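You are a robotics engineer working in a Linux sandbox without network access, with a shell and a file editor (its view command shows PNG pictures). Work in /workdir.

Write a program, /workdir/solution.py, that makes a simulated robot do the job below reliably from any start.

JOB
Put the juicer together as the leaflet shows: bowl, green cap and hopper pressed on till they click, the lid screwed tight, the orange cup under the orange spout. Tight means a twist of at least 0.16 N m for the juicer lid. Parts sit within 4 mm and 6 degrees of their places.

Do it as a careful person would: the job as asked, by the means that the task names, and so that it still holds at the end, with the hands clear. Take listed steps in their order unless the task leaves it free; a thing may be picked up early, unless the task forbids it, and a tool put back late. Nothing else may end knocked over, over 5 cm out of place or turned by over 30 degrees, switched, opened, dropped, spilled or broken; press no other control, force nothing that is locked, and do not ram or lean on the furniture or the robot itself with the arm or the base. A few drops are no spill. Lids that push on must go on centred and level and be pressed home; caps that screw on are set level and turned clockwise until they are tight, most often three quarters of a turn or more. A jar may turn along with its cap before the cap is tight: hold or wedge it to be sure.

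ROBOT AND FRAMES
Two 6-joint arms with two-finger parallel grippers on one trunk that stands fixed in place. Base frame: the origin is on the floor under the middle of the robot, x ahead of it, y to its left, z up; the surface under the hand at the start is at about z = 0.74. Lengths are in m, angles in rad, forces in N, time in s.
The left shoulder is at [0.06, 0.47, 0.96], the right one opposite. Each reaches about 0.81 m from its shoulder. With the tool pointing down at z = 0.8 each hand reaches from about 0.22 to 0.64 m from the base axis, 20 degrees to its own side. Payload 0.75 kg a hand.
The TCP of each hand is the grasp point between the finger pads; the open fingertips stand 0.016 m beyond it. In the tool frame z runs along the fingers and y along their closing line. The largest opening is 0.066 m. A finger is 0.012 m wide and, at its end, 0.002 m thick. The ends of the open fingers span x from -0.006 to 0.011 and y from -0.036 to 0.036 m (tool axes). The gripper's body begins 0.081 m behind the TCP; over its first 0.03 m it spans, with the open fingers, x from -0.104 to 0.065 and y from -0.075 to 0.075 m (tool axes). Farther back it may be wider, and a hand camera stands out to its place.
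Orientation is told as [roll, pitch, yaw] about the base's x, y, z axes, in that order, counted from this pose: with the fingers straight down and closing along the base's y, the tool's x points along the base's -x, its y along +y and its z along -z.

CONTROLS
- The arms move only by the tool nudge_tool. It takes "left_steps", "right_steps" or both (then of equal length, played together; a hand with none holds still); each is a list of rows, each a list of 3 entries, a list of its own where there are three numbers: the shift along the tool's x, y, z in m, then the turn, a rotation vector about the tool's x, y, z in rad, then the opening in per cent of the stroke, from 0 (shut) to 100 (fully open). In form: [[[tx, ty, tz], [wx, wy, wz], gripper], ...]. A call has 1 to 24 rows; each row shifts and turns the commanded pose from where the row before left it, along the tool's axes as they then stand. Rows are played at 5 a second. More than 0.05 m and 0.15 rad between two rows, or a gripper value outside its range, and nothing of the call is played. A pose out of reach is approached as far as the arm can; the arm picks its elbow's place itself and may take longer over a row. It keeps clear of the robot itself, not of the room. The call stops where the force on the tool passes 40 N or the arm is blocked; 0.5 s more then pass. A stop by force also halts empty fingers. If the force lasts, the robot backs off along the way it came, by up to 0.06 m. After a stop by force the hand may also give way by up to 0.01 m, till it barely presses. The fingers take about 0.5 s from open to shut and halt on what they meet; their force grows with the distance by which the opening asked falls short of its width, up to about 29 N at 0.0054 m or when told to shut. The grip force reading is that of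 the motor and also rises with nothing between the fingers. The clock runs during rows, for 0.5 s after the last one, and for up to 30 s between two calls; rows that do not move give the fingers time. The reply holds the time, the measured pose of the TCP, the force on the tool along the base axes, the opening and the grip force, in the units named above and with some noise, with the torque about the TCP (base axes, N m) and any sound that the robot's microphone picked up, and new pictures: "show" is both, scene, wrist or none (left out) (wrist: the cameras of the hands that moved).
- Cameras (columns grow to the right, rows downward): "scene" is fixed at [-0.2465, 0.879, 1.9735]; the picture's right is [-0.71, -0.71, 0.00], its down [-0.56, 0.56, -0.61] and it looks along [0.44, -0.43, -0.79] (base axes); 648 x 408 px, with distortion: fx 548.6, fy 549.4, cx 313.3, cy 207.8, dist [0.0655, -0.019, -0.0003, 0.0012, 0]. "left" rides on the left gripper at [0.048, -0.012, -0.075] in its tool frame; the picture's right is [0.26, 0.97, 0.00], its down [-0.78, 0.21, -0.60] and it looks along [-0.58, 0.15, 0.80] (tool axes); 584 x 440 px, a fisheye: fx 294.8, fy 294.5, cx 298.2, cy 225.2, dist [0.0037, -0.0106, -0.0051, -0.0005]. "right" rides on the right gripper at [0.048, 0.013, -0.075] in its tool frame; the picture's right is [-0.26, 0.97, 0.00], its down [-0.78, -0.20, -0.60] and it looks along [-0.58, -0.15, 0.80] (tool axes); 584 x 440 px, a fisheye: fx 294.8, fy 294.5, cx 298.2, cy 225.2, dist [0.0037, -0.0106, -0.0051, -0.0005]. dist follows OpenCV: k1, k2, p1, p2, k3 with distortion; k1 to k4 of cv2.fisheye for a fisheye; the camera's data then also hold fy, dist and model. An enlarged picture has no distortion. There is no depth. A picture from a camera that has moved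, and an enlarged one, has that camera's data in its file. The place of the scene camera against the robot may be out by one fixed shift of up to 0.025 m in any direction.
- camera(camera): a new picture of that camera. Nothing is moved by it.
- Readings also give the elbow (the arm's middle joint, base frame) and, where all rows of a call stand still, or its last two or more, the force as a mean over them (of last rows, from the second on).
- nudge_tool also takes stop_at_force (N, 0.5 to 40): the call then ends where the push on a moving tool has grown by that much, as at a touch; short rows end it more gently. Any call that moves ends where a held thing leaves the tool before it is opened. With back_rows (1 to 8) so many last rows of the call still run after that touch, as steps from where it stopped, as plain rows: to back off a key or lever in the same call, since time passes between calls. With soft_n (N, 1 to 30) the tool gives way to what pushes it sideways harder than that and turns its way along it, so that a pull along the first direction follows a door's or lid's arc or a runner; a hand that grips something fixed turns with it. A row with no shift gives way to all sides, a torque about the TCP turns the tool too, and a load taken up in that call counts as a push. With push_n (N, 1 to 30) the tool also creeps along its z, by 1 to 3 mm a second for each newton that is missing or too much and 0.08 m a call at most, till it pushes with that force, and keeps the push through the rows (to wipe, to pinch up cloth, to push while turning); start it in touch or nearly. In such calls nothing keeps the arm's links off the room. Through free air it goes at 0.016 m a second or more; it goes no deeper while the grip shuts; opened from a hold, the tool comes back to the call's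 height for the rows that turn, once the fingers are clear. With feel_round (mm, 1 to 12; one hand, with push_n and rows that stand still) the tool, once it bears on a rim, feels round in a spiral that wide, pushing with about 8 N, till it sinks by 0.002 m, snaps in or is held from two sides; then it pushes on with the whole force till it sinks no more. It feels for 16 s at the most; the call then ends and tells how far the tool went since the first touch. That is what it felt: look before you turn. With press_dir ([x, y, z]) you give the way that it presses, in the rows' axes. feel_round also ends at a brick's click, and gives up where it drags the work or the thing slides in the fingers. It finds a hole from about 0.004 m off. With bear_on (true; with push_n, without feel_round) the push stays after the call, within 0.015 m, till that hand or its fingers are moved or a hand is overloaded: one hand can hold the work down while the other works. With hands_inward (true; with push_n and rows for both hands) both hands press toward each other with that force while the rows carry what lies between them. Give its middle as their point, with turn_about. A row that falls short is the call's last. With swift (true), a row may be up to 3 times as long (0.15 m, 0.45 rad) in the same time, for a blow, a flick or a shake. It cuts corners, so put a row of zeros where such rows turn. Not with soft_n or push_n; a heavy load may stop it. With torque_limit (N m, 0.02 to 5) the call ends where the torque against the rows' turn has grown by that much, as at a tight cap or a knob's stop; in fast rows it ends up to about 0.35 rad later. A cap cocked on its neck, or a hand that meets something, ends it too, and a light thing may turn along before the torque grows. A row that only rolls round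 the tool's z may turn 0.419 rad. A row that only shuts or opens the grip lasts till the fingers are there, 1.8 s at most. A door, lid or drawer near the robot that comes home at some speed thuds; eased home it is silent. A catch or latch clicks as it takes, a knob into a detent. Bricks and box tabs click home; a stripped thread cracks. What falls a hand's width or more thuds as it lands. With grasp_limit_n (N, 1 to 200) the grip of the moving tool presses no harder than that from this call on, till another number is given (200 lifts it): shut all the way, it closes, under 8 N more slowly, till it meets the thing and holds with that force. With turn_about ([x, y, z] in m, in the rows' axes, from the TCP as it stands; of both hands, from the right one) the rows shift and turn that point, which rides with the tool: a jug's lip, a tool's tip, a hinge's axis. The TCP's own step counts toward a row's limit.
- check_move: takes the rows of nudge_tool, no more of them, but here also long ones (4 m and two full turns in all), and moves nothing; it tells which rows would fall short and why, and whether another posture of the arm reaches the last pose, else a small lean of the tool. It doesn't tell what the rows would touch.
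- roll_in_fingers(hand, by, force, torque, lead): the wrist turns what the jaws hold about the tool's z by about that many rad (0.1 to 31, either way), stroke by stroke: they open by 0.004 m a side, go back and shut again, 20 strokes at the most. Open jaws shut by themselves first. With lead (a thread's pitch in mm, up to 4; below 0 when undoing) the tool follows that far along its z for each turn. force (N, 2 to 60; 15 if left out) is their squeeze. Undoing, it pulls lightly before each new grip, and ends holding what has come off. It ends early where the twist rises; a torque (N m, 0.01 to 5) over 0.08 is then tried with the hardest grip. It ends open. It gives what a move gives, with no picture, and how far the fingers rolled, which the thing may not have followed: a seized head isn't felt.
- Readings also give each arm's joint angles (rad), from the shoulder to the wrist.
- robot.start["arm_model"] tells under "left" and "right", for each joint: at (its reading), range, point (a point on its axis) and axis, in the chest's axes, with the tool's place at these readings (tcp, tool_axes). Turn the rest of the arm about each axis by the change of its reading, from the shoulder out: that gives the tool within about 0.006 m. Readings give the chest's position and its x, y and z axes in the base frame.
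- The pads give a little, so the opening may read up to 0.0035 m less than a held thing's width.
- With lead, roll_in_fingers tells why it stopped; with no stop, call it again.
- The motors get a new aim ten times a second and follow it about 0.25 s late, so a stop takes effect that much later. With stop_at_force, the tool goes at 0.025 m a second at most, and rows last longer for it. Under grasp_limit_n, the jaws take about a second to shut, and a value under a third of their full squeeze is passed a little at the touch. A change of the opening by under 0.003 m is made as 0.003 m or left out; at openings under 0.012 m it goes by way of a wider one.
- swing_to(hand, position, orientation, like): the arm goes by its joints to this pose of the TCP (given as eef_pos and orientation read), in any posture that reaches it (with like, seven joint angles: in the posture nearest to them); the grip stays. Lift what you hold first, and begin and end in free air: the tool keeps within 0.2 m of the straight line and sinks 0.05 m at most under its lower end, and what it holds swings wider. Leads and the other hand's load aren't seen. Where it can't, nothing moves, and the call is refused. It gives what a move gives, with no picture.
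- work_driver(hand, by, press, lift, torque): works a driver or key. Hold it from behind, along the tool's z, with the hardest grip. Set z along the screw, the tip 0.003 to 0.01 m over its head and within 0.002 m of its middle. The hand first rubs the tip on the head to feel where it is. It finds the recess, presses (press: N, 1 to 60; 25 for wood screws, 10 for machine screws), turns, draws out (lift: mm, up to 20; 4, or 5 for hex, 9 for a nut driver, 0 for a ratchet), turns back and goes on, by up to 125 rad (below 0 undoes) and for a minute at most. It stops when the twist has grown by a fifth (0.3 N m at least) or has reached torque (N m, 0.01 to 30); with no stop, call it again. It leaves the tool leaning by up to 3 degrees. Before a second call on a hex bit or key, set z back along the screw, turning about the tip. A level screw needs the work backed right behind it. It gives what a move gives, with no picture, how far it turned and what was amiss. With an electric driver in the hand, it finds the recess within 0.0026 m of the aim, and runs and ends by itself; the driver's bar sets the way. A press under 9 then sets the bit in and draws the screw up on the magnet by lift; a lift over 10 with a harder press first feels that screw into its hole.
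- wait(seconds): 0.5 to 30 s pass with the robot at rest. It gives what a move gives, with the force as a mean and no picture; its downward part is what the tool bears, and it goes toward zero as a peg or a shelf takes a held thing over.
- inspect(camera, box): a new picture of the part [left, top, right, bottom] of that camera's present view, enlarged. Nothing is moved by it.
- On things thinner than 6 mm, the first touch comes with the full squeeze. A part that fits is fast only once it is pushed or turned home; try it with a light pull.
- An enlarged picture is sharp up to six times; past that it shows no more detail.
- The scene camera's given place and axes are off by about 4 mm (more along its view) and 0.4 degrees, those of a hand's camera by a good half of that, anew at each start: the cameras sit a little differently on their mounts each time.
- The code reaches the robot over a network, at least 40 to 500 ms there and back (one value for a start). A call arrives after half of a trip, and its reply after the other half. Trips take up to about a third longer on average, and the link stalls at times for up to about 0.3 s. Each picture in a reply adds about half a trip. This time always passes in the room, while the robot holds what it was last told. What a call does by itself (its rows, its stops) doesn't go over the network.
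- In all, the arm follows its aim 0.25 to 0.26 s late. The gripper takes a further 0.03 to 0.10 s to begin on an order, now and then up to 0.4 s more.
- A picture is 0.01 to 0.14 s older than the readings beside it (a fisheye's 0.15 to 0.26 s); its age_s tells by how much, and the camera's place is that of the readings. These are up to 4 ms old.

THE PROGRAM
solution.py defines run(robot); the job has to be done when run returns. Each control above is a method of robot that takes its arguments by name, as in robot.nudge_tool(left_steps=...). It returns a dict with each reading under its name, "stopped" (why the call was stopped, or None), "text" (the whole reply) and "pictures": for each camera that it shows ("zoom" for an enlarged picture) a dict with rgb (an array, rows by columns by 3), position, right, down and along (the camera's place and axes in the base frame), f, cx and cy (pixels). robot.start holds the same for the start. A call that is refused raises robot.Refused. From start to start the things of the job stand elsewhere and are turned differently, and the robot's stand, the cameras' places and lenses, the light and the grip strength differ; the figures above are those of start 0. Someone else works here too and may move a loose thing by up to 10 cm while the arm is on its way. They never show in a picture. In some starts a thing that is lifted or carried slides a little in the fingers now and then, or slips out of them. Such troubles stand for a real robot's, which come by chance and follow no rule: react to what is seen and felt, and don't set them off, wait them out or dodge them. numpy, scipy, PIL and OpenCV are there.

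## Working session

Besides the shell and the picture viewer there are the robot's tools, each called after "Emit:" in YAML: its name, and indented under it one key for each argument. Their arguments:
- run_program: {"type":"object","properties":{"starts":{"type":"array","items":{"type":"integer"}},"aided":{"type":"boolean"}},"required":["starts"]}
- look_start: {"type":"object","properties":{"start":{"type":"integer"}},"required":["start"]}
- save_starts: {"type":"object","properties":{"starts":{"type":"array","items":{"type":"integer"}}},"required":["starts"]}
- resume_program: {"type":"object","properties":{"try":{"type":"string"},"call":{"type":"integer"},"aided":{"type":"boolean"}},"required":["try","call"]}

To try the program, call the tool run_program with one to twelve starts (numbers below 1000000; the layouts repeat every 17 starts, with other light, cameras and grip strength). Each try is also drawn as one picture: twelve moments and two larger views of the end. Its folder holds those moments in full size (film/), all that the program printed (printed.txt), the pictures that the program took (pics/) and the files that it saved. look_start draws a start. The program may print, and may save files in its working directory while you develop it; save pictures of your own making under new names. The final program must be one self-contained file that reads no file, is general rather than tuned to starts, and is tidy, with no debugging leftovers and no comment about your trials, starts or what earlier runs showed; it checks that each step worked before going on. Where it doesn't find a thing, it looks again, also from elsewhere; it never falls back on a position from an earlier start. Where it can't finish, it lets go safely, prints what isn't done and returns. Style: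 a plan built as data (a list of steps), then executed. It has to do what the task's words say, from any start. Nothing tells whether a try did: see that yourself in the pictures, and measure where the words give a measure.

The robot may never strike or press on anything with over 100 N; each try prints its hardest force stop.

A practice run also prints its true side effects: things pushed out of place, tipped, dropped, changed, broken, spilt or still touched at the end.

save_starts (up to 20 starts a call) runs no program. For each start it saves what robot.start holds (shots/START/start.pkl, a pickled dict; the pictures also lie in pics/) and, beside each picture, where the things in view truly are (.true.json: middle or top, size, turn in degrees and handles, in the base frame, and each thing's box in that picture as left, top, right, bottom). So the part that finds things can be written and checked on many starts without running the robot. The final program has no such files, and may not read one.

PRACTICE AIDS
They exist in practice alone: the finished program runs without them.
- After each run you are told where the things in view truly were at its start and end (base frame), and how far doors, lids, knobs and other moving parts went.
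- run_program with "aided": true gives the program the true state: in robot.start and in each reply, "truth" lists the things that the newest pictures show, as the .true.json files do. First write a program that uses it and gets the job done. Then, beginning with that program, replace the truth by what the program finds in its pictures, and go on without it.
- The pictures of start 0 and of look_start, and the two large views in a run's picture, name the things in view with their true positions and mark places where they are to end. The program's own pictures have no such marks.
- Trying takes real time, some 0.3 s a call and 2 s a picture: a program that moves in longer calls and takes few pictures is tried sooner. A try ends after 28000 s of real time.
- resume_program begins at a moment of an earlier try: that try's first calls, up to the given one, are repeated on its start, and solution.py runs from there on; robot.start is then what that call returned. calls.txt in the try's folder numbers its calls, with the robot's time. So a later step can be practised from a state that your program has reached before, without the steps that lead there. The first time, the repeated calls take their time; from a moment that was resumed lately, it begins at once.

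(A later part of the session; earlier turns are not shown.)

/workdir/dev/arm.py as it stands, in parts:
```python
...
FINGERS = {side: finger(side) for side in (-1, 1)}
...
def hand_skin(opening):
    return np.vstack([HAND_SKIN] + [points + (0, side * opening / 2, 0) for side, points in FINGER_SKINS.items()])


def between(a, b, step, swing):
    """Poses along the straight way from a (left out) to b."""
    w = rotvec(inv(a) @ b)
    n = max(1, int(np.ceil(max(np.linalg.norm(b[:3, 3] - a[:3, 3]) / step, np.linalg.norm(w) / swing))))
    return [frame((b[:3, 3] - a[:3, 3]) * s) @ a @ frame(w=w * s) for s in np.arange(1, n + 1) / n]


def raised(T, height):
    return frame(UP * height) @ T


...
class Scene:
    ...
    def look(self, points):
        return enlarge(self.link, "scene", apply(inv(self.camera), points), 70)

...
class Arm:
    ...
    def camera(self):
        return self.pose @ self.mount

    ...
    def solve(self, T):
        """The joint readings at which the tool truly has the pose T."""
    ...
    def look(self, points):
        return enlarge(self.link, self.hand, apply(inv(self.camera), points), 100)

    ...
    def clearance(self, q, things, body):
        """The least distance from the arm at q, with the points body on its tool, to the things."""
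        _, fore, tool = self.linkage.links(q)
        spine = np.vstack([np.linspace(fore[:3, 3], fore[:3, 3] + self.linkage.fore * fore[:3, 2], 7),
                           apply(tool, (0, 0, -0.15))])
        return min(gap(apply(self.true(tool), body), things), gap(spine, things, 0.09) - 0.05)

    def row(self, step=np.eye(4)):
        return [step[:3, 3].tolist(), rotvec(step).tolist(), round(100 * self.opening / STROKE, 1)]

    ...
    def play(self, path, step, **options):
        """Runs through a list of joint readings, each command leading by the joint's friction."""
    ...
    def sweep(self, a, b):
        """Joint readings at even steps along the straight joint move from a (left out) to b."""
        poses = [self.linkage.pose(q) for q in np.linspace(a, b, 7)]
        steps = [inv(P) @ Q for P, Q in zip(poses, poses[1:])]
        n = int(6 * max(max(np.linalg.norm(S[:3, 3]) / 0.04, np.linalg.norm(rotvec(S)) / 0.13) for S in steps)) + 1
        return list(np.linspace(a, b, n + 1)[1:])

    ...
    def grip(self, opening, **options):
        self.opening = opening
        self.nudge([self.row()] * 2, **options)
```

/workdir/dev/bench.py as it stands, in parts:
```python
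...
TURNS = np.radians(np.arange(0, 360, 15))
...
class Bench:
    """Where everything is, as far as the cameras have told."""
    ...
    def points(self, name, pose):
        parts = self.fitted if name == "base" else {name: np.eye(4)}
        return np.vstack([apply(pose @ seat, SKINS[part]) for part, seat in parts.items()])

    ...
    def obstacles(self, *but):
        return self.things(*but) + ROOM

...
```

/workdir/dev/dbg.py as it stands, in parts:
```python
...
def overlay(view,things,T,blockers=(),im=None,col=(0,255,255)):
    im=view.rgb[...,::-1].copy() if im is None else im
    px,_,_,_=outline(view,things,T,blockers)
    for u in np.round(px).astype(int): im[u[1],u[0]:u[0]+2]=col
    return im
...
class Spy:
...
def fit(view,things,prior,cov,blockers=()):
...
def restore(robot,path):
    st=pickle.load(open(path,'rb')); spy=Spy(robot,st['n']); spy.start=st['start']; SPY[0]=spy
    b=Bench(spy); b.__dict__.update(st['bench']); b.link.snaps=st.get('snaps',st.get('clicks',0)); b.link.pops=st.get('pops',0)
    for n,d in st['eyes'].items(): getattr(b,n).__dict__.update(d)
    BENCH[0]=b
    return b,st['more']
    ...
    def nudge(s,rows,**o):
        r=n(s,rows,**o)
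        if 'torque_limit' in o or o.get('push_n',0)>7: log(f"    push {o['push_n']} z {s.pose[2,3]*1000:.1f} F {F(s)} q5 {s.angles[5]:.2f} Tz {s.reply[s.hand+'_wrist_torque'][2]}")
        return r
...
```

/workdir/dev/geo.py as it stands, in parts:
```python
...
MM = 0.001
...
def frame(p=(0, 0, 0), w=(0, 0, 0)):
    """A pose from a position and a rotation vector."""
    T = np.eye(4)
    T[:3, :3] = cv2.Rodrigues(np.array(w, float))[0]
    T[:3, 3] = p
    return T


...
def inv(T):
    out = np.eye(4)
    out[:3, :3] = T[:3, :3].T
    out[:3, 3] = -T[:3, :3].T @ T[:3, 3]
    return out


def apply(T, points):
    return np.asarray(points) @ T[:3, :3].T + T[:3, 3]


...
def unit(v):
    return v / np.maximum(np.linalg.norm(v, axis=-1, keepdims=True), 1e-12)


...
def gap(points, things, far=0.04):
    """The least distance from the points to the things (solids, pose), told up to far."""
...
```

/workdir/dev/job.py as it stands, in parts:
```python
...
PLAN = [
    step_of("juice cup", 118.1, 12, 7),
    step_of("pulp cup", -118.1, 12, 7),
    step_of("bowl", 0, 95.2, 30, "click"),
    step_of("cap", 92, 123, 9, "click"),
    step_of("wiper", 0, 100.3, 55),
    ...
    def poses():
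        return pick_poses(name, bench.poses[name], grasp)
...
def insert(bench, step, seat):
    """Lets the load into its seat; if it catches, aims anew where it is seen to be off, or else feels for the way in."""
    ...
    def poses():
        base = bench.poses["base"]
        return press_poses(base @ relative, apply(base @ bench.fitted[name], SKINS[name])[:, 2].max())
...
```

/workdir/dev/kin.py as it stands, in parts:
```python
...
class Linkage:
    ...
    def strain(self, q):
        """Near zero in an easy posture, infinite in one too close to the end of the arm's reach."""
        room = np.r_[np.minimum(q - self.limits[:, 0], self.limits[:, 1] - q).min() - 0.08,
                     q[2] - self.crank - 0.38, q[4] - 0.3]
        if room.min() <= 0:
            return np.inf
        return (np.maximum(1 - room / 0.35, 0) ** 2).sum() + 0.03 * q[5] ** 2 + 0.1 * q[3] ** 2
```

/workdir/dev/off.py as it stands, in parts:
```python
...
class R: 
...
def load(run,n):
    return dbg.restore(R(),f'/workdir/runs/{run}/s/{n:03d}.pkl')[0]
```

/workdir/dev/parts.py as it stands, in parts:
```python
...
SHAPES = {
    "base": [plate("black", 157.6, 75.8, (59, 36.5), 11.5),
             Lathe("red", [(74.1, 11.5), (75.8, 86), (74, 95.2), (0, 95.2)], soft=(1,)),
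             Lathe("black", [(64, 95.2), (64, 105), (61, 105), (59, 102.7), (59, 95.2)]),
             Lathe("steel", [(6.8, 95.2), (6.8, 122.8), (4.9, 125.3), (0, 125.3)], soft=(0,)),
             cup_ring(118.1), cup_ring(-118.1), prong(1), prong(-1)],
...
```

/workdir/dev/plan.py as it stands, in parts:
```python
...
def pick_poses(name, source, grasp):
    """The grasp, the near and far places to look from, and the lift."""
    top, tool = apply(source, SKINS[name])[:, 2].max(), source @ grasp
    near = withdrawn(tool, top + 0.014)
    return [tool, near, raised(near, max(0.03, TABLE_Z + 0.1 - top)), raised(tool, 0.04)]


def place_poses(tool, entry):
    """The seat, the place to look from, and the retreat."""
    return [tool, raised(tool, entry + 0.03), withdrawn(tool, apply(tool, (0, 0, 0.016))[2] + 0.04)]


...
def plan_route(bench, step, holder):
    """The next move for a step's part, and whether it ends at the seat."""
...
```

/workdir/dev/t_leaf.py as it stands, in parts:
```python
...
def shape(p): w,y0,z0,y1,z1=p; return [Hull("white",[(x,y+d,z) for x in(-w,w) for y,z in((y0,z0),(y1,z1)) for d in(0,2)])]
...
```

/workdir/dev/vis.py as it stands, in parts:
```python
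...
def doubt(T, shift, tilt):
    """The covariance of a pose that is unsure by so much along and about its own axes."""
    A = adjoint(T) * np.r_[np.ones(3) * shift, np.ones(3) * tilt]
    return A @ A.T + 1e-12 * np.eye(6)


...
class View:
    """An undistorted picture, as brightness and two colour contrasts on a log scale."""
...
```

View /workdir/runs/052_start100/film.png

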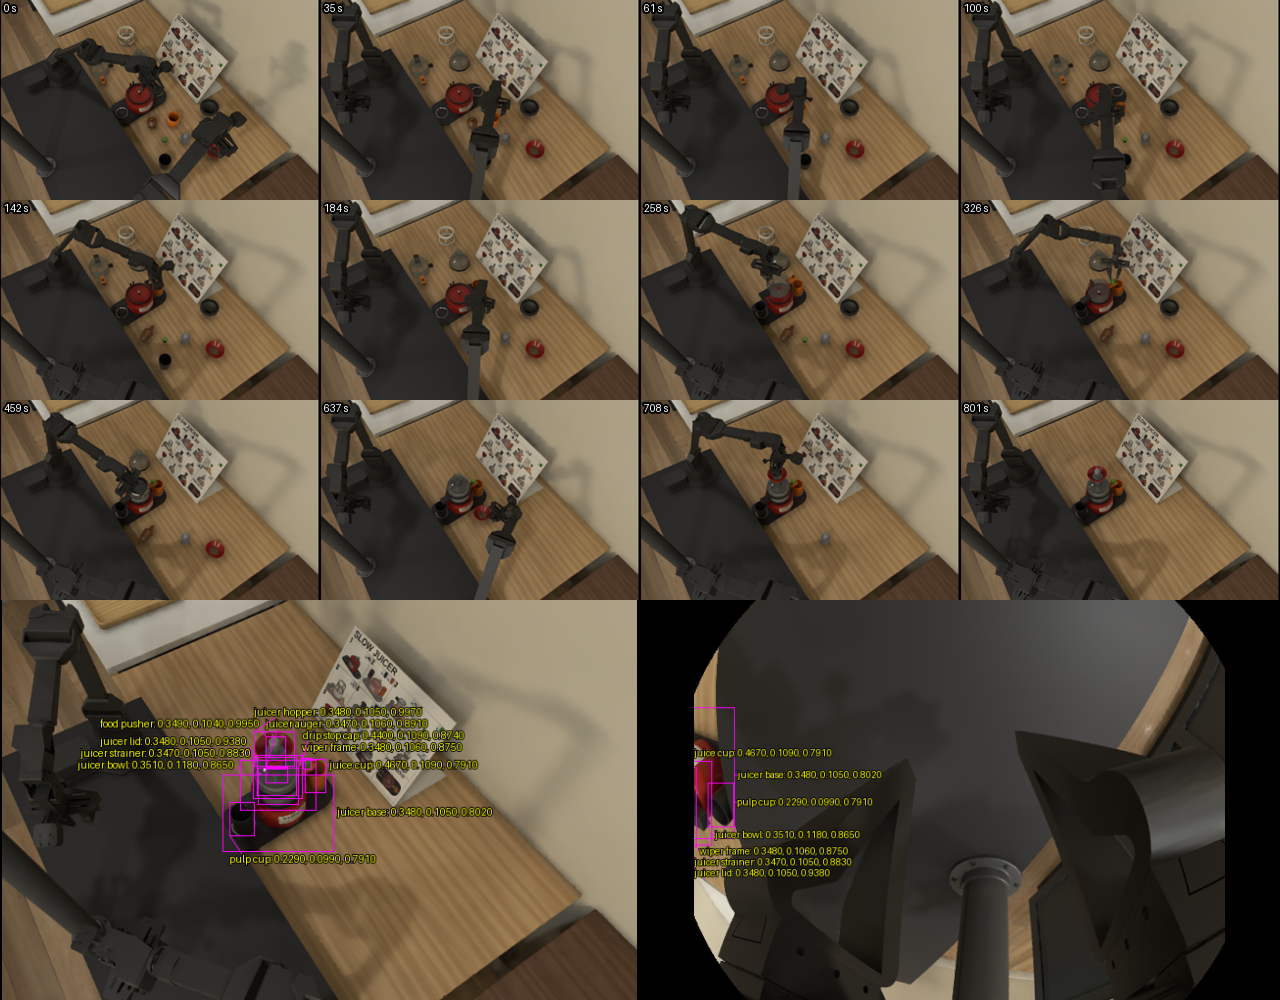

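```bash
cp /workdir/solution.py /workdir/fallback2.py; ls /workdir/runs/052_start100; cat /workdir/runs/052_start100/printed.txt; tail -5 /workdir/runs/052_start100/calls.txt | cut -c1-200; cat /workdir/dev/dbg.py
```

```text
calls.txt
film
film.png
pics
printed.txt
solution.py
juice cup: the auger is not where it was
The juicer is put together.
574 792.0 s inspect
575 793.5 s nudge_tool
576 795.1 s nudge_tool
577 795.2 s inspect
578 800.8 s nudge_tool
import pickle, os, time, sys, numpy as np, cv2
import vis, arm as A, bench as B, plan as PL, job as J
from job import *
np.set_printoptions(linewidth=200,suppress=True,precision=1)
NAMES={'juicer base':'base','juice cup':'juice cup','pulp cup':'pulp cup','wiper frame':'wiper','juicer strainer':'strainer','juicer auger':'auger','food pusher':'pusher','juicer bowl':'bowl','drip stop cap':'cap','juicer lid':'lid','juicer hopper':'hopper','juicer leaflet':'leaflet'}
def true_poses(things):
    out={}
    for t in things:
        n=NAMES.get(t['name'])
        if n:
            T=frame([*t['centre'][:2],t['foot_top_z'][0]],[0,0,np.radians(t['yaw'])])
            if n=='bowl': T=T@frame((-0.003,-0.0125,0))
            out[n]=T
    return out
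def layout(k):
    import dl
    return true_poses(dl.truth(k).values())
def overlay(view,things,T,blockers=(),im=None,col=(0,255,255)):
    im=view.rgb[...,::-1].copy() if im is None else im
    px,_,_,_=outline(view,things,T,blockers)
    for u in np.round(px).astype(int): im[u[1],u[0]:u[0]+2]=col
    return im
def nameof(solids):
    return next((n for n,s in SHAPES.items() if s is solids),'tips')
LOG=[None]
def log(*a):
    if LOG[0]: print(*a,file=LOG[0],flush=True)
class Spy:
    def __init__(s,robot,n=0): s._r=robot; s.start=robot.start; s.Refused=robot.Refused; s.n=n; s.t=0; s.truth={}
    def __getattr__(s,k):
        def call(**kw):
            r=getattr(s._r,k)(**kw); s.n+=1; s.t=r.get('t',s.t)
            if 'truth' in r:
                for t in r['truth']:
                    n=NAMES.get(t['name']); old=s.truth.get(n); s.truth[n]=t
                    if old and n and np.linalg.norm(np.subtract(old['centre'],t['centre']))>0.008 and not any(a.load==n for a in (BENCH[0].left,BENCH[0].right)) and n not in BENCH[0].fitted or (old and n=='base' and np.linalg.norm(np.subtract(old['centre'],t['centre']))>0.004):
                        log(f'   TRUTH {n} {old["centre"]} -> {t["centre"]} yaw {old["yaw"]}->{t["yaw"]} tilt {t["tilt"]}')
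            std=('t:','left_','right_','chest ')
            extra=[l for l in r['text'].split('\n') if l and not l.startswith(std) and 'joints allow' not in l and 'stops so far' not in l] if k not in('inspect','camera') else []
            if extra or r['stopped']: log(f'   [{s.n} t={s.t}]',{a:b for a,b in kw.items() if 'steps' not in a and a not in('press_dir','turn_about')},' | '.join(extra)[:300],*([r.get(h+'_wrist_force') for h in('left','right') if h+'_steps' in kw] if r['stopped'] else []))
            return r
        return call
SPY=[None]; BENCH=[None]; FITS=[]
_fit=vis.fit
def fit(view,things,prior,cov,blockers=()):
    f=_fit(view,things,prior,cov,blockers); n=SPY[0].n; name=nameof(things[0][0]); os.makedirs('o',exist_ok=True)
    d=inv(prior)@f.pose; who=sys._getframe(1).f_code.co_name; who=sys._getframe(2).f_code.co_name if who=='match' else who
    log(f'   [{n}] {who} {name} {f.score:.2f} n={f.count} d={d[:3,3]*1000} {np.degrees(rotvec(d))}')
    who='anchor' if who=='<dictcomp>' else who; FITS.append(n)
    tag=f'o/{n:03d}_{who}_{name.replace(" ","")}{FITS.count(n) if FITS.count(n)>1 else ""}'
    im=overlay(view,things,f.pose,blockers); cv2.imwrite(tag+'.jpg',im,[1,85])
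    p=dict(view.picture); p['rgb']=cv2.imencode('.png',p['rgb'])[1]
    if f.score<0.45 or os.path.exists('/workdir/dev/DUMP'):
        pickle.dump(dict(pic=p,things=things,prior=prior,cov=cov,blockers=blockers,fit=tuple(f)),open(tag+'.pkl','wb'))
    return f
_init=View.__init__
def init(s,p,k=1): _init(s,p,k); s.picture=dict(p,scale=k)
View.__init__=init
def snapshot(bench,tag,**more):
    spy=SPY[0]
    st=dict(n=spy.n,start=spy.start,more=more,bench={k:v for k,v in bench.__dict__.items() if k not in('link','left','right','scene','arms')},snaps=bench.link.snaps,pops=bench.link.pops,eyes={n:{k:v for k,v in getattr(bench,n).__dict__.items() if k not in('link','arms')} for n in('left','right','scene')})
    st['start']={k:v for k,v in spy.start.items()}; st['start']['pictures']={c:dict(p,rgb=np.zeros(p['rgb'].shape[:2]+(0,),np.uint8)) for c,p in spy.start['pictures'].items()}
    for n in('left','right'): st['eyes'][n]['reply']={k:v for k,v in st['eyes'][n]['reply'].items() if k!='pictures'}
    os.makedirs('s',exist_ok=True); pickle.dump(st,open(f's/{spy.n:03d}.pkl','wb'))
def restore(robot,path):
    st=pickle.load(open(path,'rb')); spy=Spy(robot,st['n']); spy.start=st['start']; SPY[0]=spy
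    b=Bench(spy); b.__dict__.update(st['bench']); b.link.snaps=st.get('snaps',st.get('clicks',0)); b.link.pops=st.get('pops',0)
    for n,d in st['eyes'].items(): getattr(b,n).__dict__.update(d)
    BENCH[0]=b
    return b,st['more']
def wrap(mod,name,after=None):
    f=getattr(mod,name)
    def g(*a,**k):
        t=time.process_time()
        r=f(*a,**k)
        log(f'  {name} [{SPY[0].n} t={SPY[0].t}] cpu {time.process_time()-t:.1f}', after(r,*a,**k) if after else '')
        return r
    setattr(mod,name,g)
def F(arm): return np.array(arm.reply[arm.hand+'_wrist_force'])
def errs(b):
    t=SPY[0].truth; T=true_poses(t.values()); out=[]
    for n,P in b.poses.items():
        if n not in T or (b.area is not None and n not in b.last_seen): continue
        if n in ROUND and (t[n]['tilt']>2 or not stands(P)): out.append(f"{n[:4]} {np.round((apply(P,middle_of(n))-t[n]['centre'])*1000).astype(int).tolist()} tilt {np.degrees(slope_of(P)):.0f}/{t[n]['tilt']}")
        else: out.append(f"{n[:4]} {np.round((P-T[n])[:2,3]*1000).astype(int).tolist()}"+(f" {np.degrees(yaw_of(inv(T[n])@P)):.0f}d" if n not in ROUND else ''))
    return ' '.join(out)
def rel(b,name,seat,pose):
    """estimated and true offset of the load from its seat"""
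    t=SPY[0].truth; est=pose[:3,3]-(b.poses['base']@seat)[:3,3]
    if name not in t or 'base' not in t: return f'est {est*1000}'
    T=true_poses([t[name],t['base']]); B=T['base'].copy(); B[:3,:3]=(B@turn(np.clip(yaw_of(inv(B)@b.poses['base']),-0.009,0.009)))[:3,:3]
    tr=T[name][:3,3]-(B@seat)[:3,3]
    return f'REL {name} est {est*1000} true {tr*1000} tilt {t[name]["tilt"]}'
def instrument():
    LOG[0]=open('log.txt','w'); A.fit=B.fit=J.fit=fit
    wrap(J,'plan_route',lambda r,*a: f'{r[0].arm.hand} cost {r[0].cost:.2f} direct {r[1]} tilt {np.degrees(np.arccos(np.clip(-r[0].grasp[2,2],-1,1))):.0f} target {r[0].target[:3,3]*1000} {np.degrees(slope_of(r[0].target)):.0f}')
    wrap(J,'lower',lambda r,arm,*a,**k: f'{k} F {F(arm)} w {arm.width}')
    wrap(J,'rests_in',lambda r,b,step,seat,pose: f'{r} {np.degrees(misfit(b,seat,pose)[2]):.1f} '+rel(b,step.part,seat,pose)); wrap(J,'offer',lambda r,b,step,seat: rel(b,step.part,seat,b.left.pose@b.left.hold))
    wrap(J,'press',lambda r,b,n: f'{n} snaps {b.link.snaps}')
    wrap(J,'screw',lambda r,arm: arm.angles[5]); wrap(J,'regrip'); wrap(J,'recover')
    wrap(B.Bench,'vantage',lambda r,b,arm,tool: f"{arm.share_seen(tool,b.points('base',b.poses['base'])[::7]):.2f} shift {(arm.true(arm.linkage.pose(r))-tool)[:2,3]*1000}")
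    wrap(J,'pick',lambda r,b,m,n: f'w {m.arm.width} f {m.arm.reply[m.arm.hand+"_finger_force"]}')
    wrap(B.Bench,'seek',lambda r,b,e,v,m,n,f: f'{n} {f} merit {r.merit:.2f} score {r.score:.2f} share {r.share:.2f}'); wrap(B.Bench,'scan',lambda r,b,e: f'missing {b.missing} '+errs(b)); wrap(B.Bench,'anchor',lambda r,b: errs(b))
    n=A.Arm.nudge
    def nudge(s,rows,**o):
        r=n(s,rows,**o)
        if 'torque_limit' in o or o.get('push_n',0)>7: log(f"    push {o['push_n']} z {s.pose[2,3]*1000:.1f} F {F(s)} q5 {s.angles[5]:.2f} Tz {s.reply[s.hand+'_wrist_torque'][2]}")
        return r
    A.Arm.nudge=nudge
    adv=J.advance
    def advance(b,step):
        BENCH[0]=b; snapshot(b,'',part=step.part); log(f'== {step.part} call {SPY[0].n} t={SPY[0].t}')
        try: return adv(b,step)
        except Trouble as e: log('!! TROUBLE',step.part,e); raise
    J.advance=advance
def stage(p,seed):
    rng=np.random.default_rng(seed); due=[None]; done=set(); _run=A.Arm.run; _pick=J.pick
    def pick(b,m,n):
        _pick(b,m,n)
        if m.arm.load and n not in done:
            done.add(n)
            if rng.random()<p*(0.4 if n in('bowl','wiper') else 1): due[0]=int(rng.choice([1,2,3,4,6,9,12,16]))
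    def run_(s,rows,**o):
        k=due[0]
        if s.load and k is not None and len(rows)>3 and not o:
            due[0]=None; k=min(k,len(rows)-2); w=min(100,100*(s.width+0.007)/STROKE); rows=[list(r) for r in rows[:k+2]]
            for r in rows[k:]: r[2]=w
            _run(s,rows); s.lead,s.heading=np.zeros(6),np.zeros(6)
            raise Trouble('STAGED drop of %s at row %d from %.2f'%(s.load,k,(s.pose@s.hold)[2,3]-0.74))
        return _run(s,rows,**o)
    J.pick=pick; A.Arm.run=run_
    _co=J.carry_out
    def carry_out(b,step):
        try: _co(b,step)
        except Trouble:
            log('!! TROUBLE GAVE UP',step.part); print('GAVE UP',step.part)
            if step.part in('bowl','lid','hopper','pusher') or any(a.load for a in b.arms): raise
            if step.part in b.missing: b.missing.remove(step.part); b.poses.pop(step.part,None)
            b.fallen.discard(step.part)
            if b.missing: raise
    J.carry_out=carry_out
def run(robot,path=None,drops=0):
    instrument()
    if drops: stage(drops,int(abs(robot.start['left_eef_pos'][0])*1e4))
    if path:
        b,more=restore(robot,path); k=[s.part for s in PLAN].index(more['part'])
        J.PLAN=PLAN[k:]; J.Bench=lambda r: b; J.run(SPY[0])
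    else:
        SPY[0]=Spy(robot); J.run(SPY[0])
    verdict()
def verdict():
    spy=SPY[0]; r=spy.camera(camera='scene')
    if 'truth' not in r: return
    T=true_poses(spy.truth.values()); bad=[]
    for st in PLAN:
        e=(T[st.part][:3,3]-(T['base']@st.seat)[:3,3])*1000 if st.part in T else np.full(3,999.)
        if np.linalg.norm(e[:2])>3.2 or abs(e[2])>1.4 or spy.truth[st.part]['tilt']>3: bad.append(f"{st.part} {e} tilt {spy.truth.get(st.part,{}).get('tilt')}")
    log('VERDICT','OK' if not bad and BENCH[0].link.snaps-BENCH[0].link.pops==3 else 'FAIL',bad,'snaps',BENCH[0].link.snaps,'t',spy.t,errs(BENCH[0]))
def survey_only(robot):
    instrument(); SPY[0]=Spy(robot); b=BENCH[0]=Bench(SPY[0])
    try: b.survey()
    except Trouble as e: print(e)
    print('t',SPY[0].t,errs(b))
```

```bash
cd /workdir/runs/051_start69; grep -n -A32 "== cap" log.txt | head -60 | cut -c1-220; cat /workdir/dev/off.py; ls s | tr '\n' ' '
```

```text
142:== cap call 150 t=241.2
143-  plan_route [150 t=241.2] cpu 2.4 left cost 5.12 direct True tilt 36 target [377.3 280.8 863. ] 0
144-   [153] sight cap 0.88 n=182 d=[-4.1  2.  -1.4] [ 0.  -0.2 -0.1]
145-   [154] review strainer 0.85 n=362 d=[ 0.9 -1.2 -2.2] [ 0.  0. -0.]
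146-   [154] review hopper 0.75 n=353 d=[ 0.1 -1.3 -1. ] [ 0.  0. -0.]
147-   [154] review pusher 0.86 n=236 d=[-0.9  0.7 -0.6] [0.  0.1 0. ]
148-   [156] sight cap 0.93 n=182 d=[-1.  -1.2 -0.2] [ 0.1 -0.1 -0.1]
149-   TRUTH pusher [0.444, 0.028, 0.786] -> [0.448, 0.02, 0.788] yaw 16.0->17.0 tilt 11
150-   TRUTH pusher [0.448, 0.019, 0.788] -> [0.444, 0.029, 0.786] yaw 17.0->16.0 tilt 0
151-!! TROUBLE cap the cap is not in the fingers
152-  recover [163 t=268.4] cpu 0.0 
153:== cap call 163 t=268.4
154-   [167] seek cap 0.88 n=85 d=[-0.6  1.4 -2. ] [ 0.1  0.  -0. ]
155-  seek [167 t=277.4] cpu 0.4 cap False merit 0.52 score 0.88 share 1.00
156-   [168] seek cap 0.85 n=85 d=[ 1.1 -5.5 -4.2] [-0.7 -0.3 -0.1]
157-   [169] seek cap 0.79 n=94 d=[ 0.6 -2.5  3.8] [ 2.3 -1.2  0. ]
158-   [170] seek cap 0.66 n=93 d=[ 4.5 -0.8  2.9] [  5.6 -11.9  -0.7]
159-   [171] seek cap 0.55 n=98 d=[ 7.5 -4.8  1.3] [-24.5  -1.1  -0.1]
160-   [172] seek cap 0.54 n=94 d=[-0.8  2.3  4.5] [ 5.8 -1.1 -0.1]
161-   [173] seek cap 0.55 n=100 d=[ 1.5 -4.7 -0.3] [-23.3  -0.4  -0. ]
162-  seek [173 t=277.4] cpu 3.9 cap True merit 0.50 score 0.79 share 1.00
163-  scan [173 t=277.4] cpu 4.4 missing ['cap'] cap [3, -6]
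164-   [175] sight strainer 0.72 n=694 d=[-0.9  3.1 -2.8] [-0.7 -0.3  1. ]
165-   [177] seek cap 0.82 n=200 d=[-1.1  0.5  1.9] [ 0.2 -0.3 -0.1]
166-  seek [177 t=290.1] cpu 0.5 cap False merit 0.59 score 0.82 share 1.00
167-   [178] seek cap 0.23 n=168 d=[27.4  4.6 -7. ] [12.4 -3.2 -0.6]
168-   [179] seek cap 0.25 n=168 d=[22.9 -1.3 -6. ] [-0.5 -2.2  0.7]
169-   [180] seek cap 0.24 n=202 d=[17.6  0.5  6. ] [9.6 6.3 0.9]
170-   [181] seek cap 0.31 n=217 d=[-2.3  1.3 -1.9] [-0.7 12.  -0. ]
171-   [182] seek cap 0.24 n=169 d=[23.6 -8.  -3.3] [-13.7  -2.8   2.1]
172-   [183] seek cap 0.31 n=162 d=[21.3 -5.9 -0.9] [17.2 -0.3  3.4]
173-   [184] seek cap 0.40 n=214 d=[ 1.3 -1.5  1.3] [ 3.6 -1.1 -0.2]
174-   [185] seek cap 0.73 n=191 d=[2.2 0.3 0.7] [-0.4 -0.5  0.1]
175-   [186] seek cap 0.82 n=197 d=[-2.2  0.3 -3.9] [ 0.3 -0.5 -0.1]
176-   [187] seek cap 0.23 n=215 d=[ 3.9 -5.  -2.2] [-16.1   9.   -1.8]
177-   [188] seek cap 0.33 n=210 d=[8.3 7.9 0.3] [18.2  0.3 -0.9]
178-   [189] seek cap 0.37 n=214 d=[ 2.9 -6.3  3.6] [-25.6  -1.3   0.4]
179-   [190] seek cap 0.26 n=207 d=[15.9  2.9  2.9] [-10.8   4.3  -1.8]
180-   [191] seek cap 0.35 n=168 d=[20.5  9.4 -1.4] [ 3.8  1.4 -3.1]
181-  seek [191 t=290.1] cpu 8.0 cap True merit 0.52 score 0.82 share 1.00
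182-  scan [191 t=290.1] cpu 8.6 missing [] cap [3, -8]
183:== cap call 191 t=290.1
184-  plan_route [191 t=290.1] cpu 2.2 left cost 4.72 direct True tilt 36 target [377.3 280.8 863. ] 0
185-   [195] sight cap 0.88 n=187 d=[-0.1  4.3  0.3] [0. 0. 0.]
186-   [196] review strainer 0.85 n=364 d=[ 0.8 -1.3 -2.3] [ 0.  0. -0.]
187-   [196] review hopper 0.74 n=353 d=[-0.1 -1.2 -0.9] [ 0.  0. -0.]
188-   [196] review pusher 0.83 n=236 d=[-0.4  1.1 -0.9] [0.  0.1 0. ]
189-   [198] sight cap 0.93 n=183 d=[-0.8 -1.1 -0.5] [ 0. -0. -0.]
190-   TRUTH pusher [0.444, 0.029, 0.786] -> [0.448, 0.022, 0.788] yaw 16.0->17.0 tilt 9
191-   [200 t=329.6] {'stop_at_force': 13} stopped in row 3 (left hand): the force on the tool changed by as much as was asked; the commanded pose now lies on the row's line, as far along as the tool got [3.7, -5.1, 2.3]
192-   TRUTH pusher [0.448, 0.022, 0.788] -> [0.444, 0.029, 0.786] yaw 17.0->16.0 tilt 0
193-   [203] sight cap 0.93 n=183 d=[-0.   0.1 -0.3] [0. 0. 0.]
194-   [209] check_hold cap 0.87 n=157 d=[-0.7 -1.1 -0.8] [-2.2  2.9  0. ]
195-  pick [209 t=343.0] cpu 1.3 w 0.0207 f 5.6
196:== cap call 209 t=343.0
197-  plan_route [209 t=343.0] cpu 0.1 left cost 0.60 direct True tilt 36 target [377.3 280.8 863. ] 0
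198-  vantage [209 t=343.0] cpu 0.0 0.78 shift [-0. -0.]
199-   [212] check_hold cap 0.82 n=159 d=[ 1.1  0.8 -0.4] [ 2.4 -3.  -0. ]
200-   [213] sight base 0.68 n=1517 d=[-6.8  4.6  3. ] [-0.2 -0.4  0.7]
201-   [216] check_hold cap 0.79 n=159 d=[-0.3 -0.1  0. ] [-0.3  0.6  0. ]
import dbg,pickle,time
from dbg import *
class R: 
    Refused=Exception
    def __init__(s,k=None): s.start=pickle.load(open(f'/workdir/shots/{k}/start.pkl','rb')) if k is not None else None
def load(run,n):
    return dbg.restore(R(),f'/workdir/runs/{run}/s/{n:03d}.pkl')[0]
000.pkl 028.pkl 038.pkl 056.pkl 068.pkl 077.pkl 088.pkl 105.pkl 116.pkl 140.pkl 150.pkl 163.pkl 191.pkl 209.pkl 231.pkl 241.pkl 261.pkl 271.pkl 291.pkl 306.pkl 328.pkl 342.pkl 367.pkl 380.pkl 388.pkl 403.pkl 421.pkl 431.pkl 441.pkl 460.pkl 
```

```bash
cd /workdir/dev; cat > t_touch.py <<'E'
from off import *
b=load('051_start69',150)
step=[s for s in PLAN if s.part=='cap'][0]
m,d=plan_route(b,step,None)
P=pick_poses('cap',b.poses['cap'],m.grasp)
print('cap',b.poses['cap'][:3,3]*1000,'pusher',b.poses['pusher'][:3,3]*1000)
for T in P:
    pts=apply(inv(T),b.points('pusher',b.poses['pusher']))
    body=hand_skin(0.04)
    dd,i=cKDTree(pts).query(body); k=dd.argmin()
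    print(T[:3,3]*1000,'gap',gap(apply(T,body),[(SHAPES['pusher'],b.poses['pusher'])])*1000,'hand pt',body[k]*1000,'pusher pt',pts[i[k]]*1000, 'top',apply(inv(T),apply(b.poses['pusher'],(0,0,0.092)))*1000)
    print('   axis',apply(inv(T),apply(b.poses['pusher'],[(0,0,z) for z in (0.045,0.07,0.088)]))*1000)
print(P[0][:3,:3])
E
OMP_NUM_THREADS=1 python t_touch.py; sed -n 150,164p ../runs/051_start69/calls.txt; ls ../runs/051_start69/pics | grep -E "^(15[3-9]|16[0-3]|19[5-9]|20[0-9])"
```

```text
cap [459.9 -88.3 740. ] pusher [446.5  25.  740. ]
[455.9 -81.3 757.7] gap 8.42258350916672 hand pt [ -45.5  -25.  -116. ] pusher pt [ -40.6  -32.3 -110.3] top [ -34.6  -45.  -117. ]
   axis [[ -62.2  -45.   -78.9]
 [ -47.5  -45.   -99.2]
 [ -37.   -45.  -113.7]]
[444.6 -61.7 788.9] gap 2.466344148358572 hand pt [-24.9 -39.5 -67.4] pusher pt [-27.6 -39.7 -70.8] top [-34.6 -45.  -78.4]
   axis [[-62.2 -45.  -40.3]
 [-47.5 -45.  -60.6]
 [-37.  -45.  -75.1]]
[444.6 -61.7 866.9] gap 40.0 hand pt [-23.1 -39.5 -41.9] pusher pt [-73.4 -39.7  -7.7] top [-80.5 -45.  -15.3]
   axis [[-108.1  -45.    22.8]
 [ -93.4  -45.     2.5]
 [ -82.8  -45.   -12. ]]
[455.9 -81.3 797.7] gap 18.050027959997873 hand pt [-62.5 -16.7 -92. ] pusher pt [-59.  -33.6 -82.7] top [-58.1 -45.  -84.6]
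   axis [[-85.8 -45.  -46.6]
 [-71.1 -45.  -66.8]
 [-60.5 -45.  -81.4]]
[[ 0.4 -0.9  0.3]
 [-0.7 -0.5 -0.5]
 [ 0.6  0.  -0.8]]
150 241.2 s nudge_tool
151 247.1 s nudge_tool
152 250.5 s nudge_tool
153 250.8 s inspect
154 251.5 s inspect
155 253.9 s nudge_tool
156 254.2 s inspect
157 255.7 s nudge_tool
158 258.2 s nudge_tool
159 261.6 s nudge_tool
160 263.8 s nudge_tool
161 265.0 s nudge_tool
162 266.4 s nudge_tool
163 268.4 s nudge_tool
164 273.0 s nudge_tool
199_zoom.json
199_zoom.png
200_zoom.json
200_zoom.png
201_zoom.json
201_zoom.png
202_zoom.json
202_zoom.png
203_zoom.json
203_zoom.png
204_zoom.json
204_zoom.png
205_zoom.json
205_zoom.png
206_zoom.json
206_zoom.png
208_zoom.json
208_zoom.png
209_zoom.json
209_zoom.png
```

```bash
cd /workdir/dev; cat > t_room.py <<'E'
from off import *
import glob,sys,re
out=[]
for run in sorted(glob.glob('/workdir/runs/05[01]_start*'))[int(sys.argv[1])::2]:
    run=run.split('/')[-1]
    for f in sorted(glob.glob(f'/workdir/runs/{run}/s/*.pkl')):
        n=int(f[-7:-4]); b,more=dbg.restore(R(),f)
        if b.missing or not b.anchored or more['part'] in b.fitted or any(a.load for a in b.arms): continue
        step=[s for s in PLAN if s.part==more['part']][0]
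        t=time.process_time()
        try: m,d=plan_route(b,step,None)
        except Trouble as e: print(run,n,e); continue
        t=time.process_time()-t
        P=pick_poses(step.part,b.poses[step.part],m.grasp); body=hand_skin(m.grip.opening*MM); th=b.obstacles(step.part)
        r=[m.arm.clearance(m.arm.solve(T),th,body) for T in P]
        rr=min(m.arm.clearance(m.arm.solve(T),th,body) for T in between(P[0],P[1],0.006,1))
        rp=min(m.arm.clearance(m.arm.solve(T),th,body) for T in place_poses(raised(m.target,m.grip.short*MM)@m.grasp,step.entry))
        out.append((run,n,step.part,m.arm.hand,d,round(m.cost,2),round(min(r)*1000,1),round(rr*1000,1),round(rp*1000,1),round(np.degrees(np.arccos(min(1,-m.grasp[2,2])))),round(t,1)))
pickle.dump(out,open(f'/tmp/room{sys.argv[2]}_{sys.argv[1]}.pkl','wb'))
E
export OMP_NUM_THREADS=1; (timeout 550 python t_room.py 0 a & timeout 550 python t_room.py 1 a; wait); python - <<'E'
import pickle,numpy as np
o=sum((pickle.load(open(f'/tmp/rooma_{k}.pkl','rb')) for k in (0,1)),[])
print(len(o),'cpu',np.mean([x[-1] for x in o]),max(x[-1] for x in o))
for p in dict.fromkeys(x[2] for x in o):
    s=[x for x in o if x[2]==p]; print(p,len(s),'pick',sorted(min(x[6],x[7]) for x in s)[:6],'place',sorted(x[8] for x in s)[:4],np.median([x[8] for x in s if x[4]]))
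E
```

```text
217 cpu 0.6161290322580645 3.8
juice cup 19 pick [np.float64(15.7), np.float64(17.2), np.float64(17.9), np.float64(20.2), np.float64(23.1), np.float64(33.7)] place [np.float64(17.0), np.float64(17.0), np.float64(17.0), np.float64(18.6)] 20.2
pulp cup 29 pick [np.float64(17.8), np.float64(18.4), np.float64(18.4), np.float64(19.7), np.float64(21.9), np.float64(23.4)] place [np.float64(15.4), np.float64(18.5), np.float64(20.2), np.float64(20.7)] 26.2
bowl 15 pick [np.float64(30.7), np.float64(36.8), np.float64(36.8), np.float64(36.8), np.float64(36.8), np.float64(36.8)] place [np.float64(19.3), np.float64(19.3), np.float64(19.3), np.float64(19.3)] 27.2
cap 24 pick [np.float64(2.5), np.float64(3.5), np.float64(3.5), np.float64(3.6), np.float64(4.6), np.float64(4.6)] place [np.float64(5.4), np.float64(5.8), np.float64(5.8), np.float64(5.8)] 9.8
wiper 17 pick [40.0, 40.0, 40.0, 40.0, 40.0, 40.0] place [np.float64(5.4), np.float64(5.4), np.float64(5.4), np.float64(5.4)] 5.9
strainer 24 pick [np.float64(7.6), np.float64(16.7), np.float64(17.2), np.float64(21.5), np.float64(21.9), np.float64(24.4)] place [np.float64(3.2), np.float64(3.2), np.float64(3.2), np.float64(3.2)] 3.9
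auger 17 pick [np.float64(5.5), np.float64(8.3), np.float64(18.8), np.float64(20.1), np.float64(27.8), np.float64(28.9)] place [np.float64(13.9), np.float64(13.9), np.float64(13.9), np.float64(16.9)] 17.1
lid 17 pick [40.0, 40.0, 40.0, 40.0, 40.0, 40.0] place [np.float64(30.8), np.float64(30.8), np.float64(30.8), np.float64(30.8)] 30.8
hopper 34 pick [np.float64(2.6), np.float64(7.3), np.float64(8.0), np.float64(8.6), np.float64(8.7), np.float64(9.6)] place [np.float64(14.2), np.float64(14.6), np.float64(14.6), np.float64(14.6)] 15.2
pusher 21 pick [np.float64(15.4), np.float64(16.7), np.float64(21.2), np.float64(21.8), np.float64(23.9), np.float64(24.9)] place [np.float64(15.3), np.float64(15.7), np.float64(16.1), np.float64(16.1)] 16.1
```

```bash
cd /workdir; cat dev/stub.txt; cat > solution.py <<'E'
import sys
sys.path.insert(0,'/workdir/dev')
import dbg
from dbg import *
def run(robot):
    b=Bench(robot); arm=b.left
    cam=b.scene.camera[:3,3]; p=np.array([0.36,0.45,1.12]); v=unit(cam-p); out=[]
    arm.opening=0.04
    for axis,sg in ((2,1),(2,-1),(1,1),(0,-1)):
        best=(np.inf,None)
        for a in TURNS:
            u=np.linalg.svd(v[None])[2][1:]; e1=u[0]*np.cos(a)+u[1]*np.sin(a); e0=sg*v; e2=np.cross(e0,e1)
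            Rm=np.roll(np.array([e0,e1,e2]).T,axis,1)
            for dp in ((0,0,0),(0.1,0,0),(0.05,-0.2,0),(0.15,-0.2,0.05),(0.2,-0.1,0.1)):
                T=frame(p+dp); T[:3,:3]=Rm; q=arm.solve(T); s=arm.linkage.strain(q)
                if s<best[0] and apply(T,hand_skin(0.04))[:,2].min()>1.0: best=(s,q)
        print(axis,sg,best)
        if best[1] is None: continue
        arm.play(arm.sweep(arm.angles,best[1]),0.04); arm.nudge([arm.row()]*3)
        view=b.scene.look(apply(arm.pose,np.vstack([hand_skin(0.066)*1.25,[(0,0,-0.2)]])))
        out.append(dict(pic=view.picture,cam=b.scene.camera,pose=arm.pose,width=arm.width))
    pickle.dump(out,open('hand.pkl','wb'))
E
```

```text
import sys; sys.path.insert(0,'/workdir/dev')
import dbg
def run(robot): dbg.run(robot)
```

Emit:
run_program:
  starts: [1]

```text
start 1: the program ran to its end; ended at 16 s after 9 calls; force stops 0; side effects: none; picture: runs/053_start1/film.png
truly, at the start (base frame, m): juicer base middle [0.468, 0.276, 0.802], turned 177.0 degrees; juice cup middle [0.359, -0.018, 0.779], turned 17.0 degrees; pulp cup middle [0.433, -0.268, 0.779], turned 125.0 degrees; wiper frame middle [0.652, 0.679, 0.775], turned 0.0 degrees; juicer strainer middle [0.578, 0.072, 0.782], turned 118.0 degrees; juicer auger middle [0.315, -0.114, 0.787], turned -127.0 degrees; food pusher middle [0.444, 0.028, 0.786], turned 16.0 degrees; juicer bowl middle [0.397, 0.642, 0.77], turned -87.0 degrees; drip stop cap middle [0.457, -0.084, 0.751], turned 49.0 degrees; juicer lid middle [0.576, 0.492, 0.792], turned -19.0 degrees; juicer hopper middle [0.614, -0.13, 0.758], turned 23.0 degrees
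truly, at the end (base frame, m): juicer base middle [0.468, 0.276, 0.802], turned 177.0 degrees; juice cup middle [0.359, -0.018, 0.779], turned 17.0 degrees; pulp cup middle [0.433, -0.268, 0.779], turned 125.0 degrees; wiper frame middle [0.652, 0.679, 0.775], turned 0.0 degrees; juicer strainer middle [0.578, 0.072, 0.782], turned 118.0 degrees; juicer auger middle [0.315, -0.114, 0.787], turned -127.0 degrees; food pusher middle [0.444, 0.028, 0.786], turned 16.0 degrees; juicer bowl middle [0.397, 0.642, 0.77], turned -87.0 degrees; drip stop cap middle [0.457, -0.084, 0.751], turned 49.0 degrees; juicer lid middle [0.576, 0.492, 0.792], turned -19.0 degrees; juicer hopper middle [0.614, -0.13, 0.758], turned 23.0 degrees
2 1 (inf, None)
2 -1 (np.float64(0.08552028725567988), array([-0.1,  0.2,  1.3, -0.9,  1.3,  0. ]))
1 1 (np.float64(0.05128820093780705), array([-0.4,  0.1,  1.4,  0.7,  1.7, -0.5]))
0 -1 (np.float64(0.1712134495178013), array([-0.4,  0.1,  1.4,  0.7,  1.7, -2.1]))
```

```bash
cd /workdir; cp dev/stub.txt solution.py; cd dev; cat > t_hand.py <<'E'
from off import *
import arm as A
ims=[]
for d in pickle.load(open('/workdir/runs/053_start1/hand.pkl','rb')):
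    p=d['pic']; v=View(p,1); T=inv(d['cam'])@d['pose']
    things=[(A.HAND+A.WRIST,np.eye(4))]+[(s,frame((0,k*d['width']/2,0))) for k,s in FINGERS.items()]
    f=vis.fit(v,things[1:],T,doubt(T,0.006,0.03)); print(f.score,(inv(T)@f.pose)[:3,3]*1000)
    im=(255*(v.rgb[...,::-1]/255.)**0.5).astype(np.uint8).copy()
    im=overlay(v,things,f.pose,im=im)
    ims.append(cv2.resize(im,None,fx=520/im.shape[0],fy=520/im.shape[0],interpolation=cv2.INTER_AREA))
cv2.imwrite('/workdir/v/a.png',np.hstack(ims))
E
python t_hand.py
```

```text
0.21548566212807155 [ 2.1  4.3 -2.6]
0.4670791467743861 [ 9.3 10.9 -3.5]
0.45545113438066154 [-1.2  6.9 -7.3]
```

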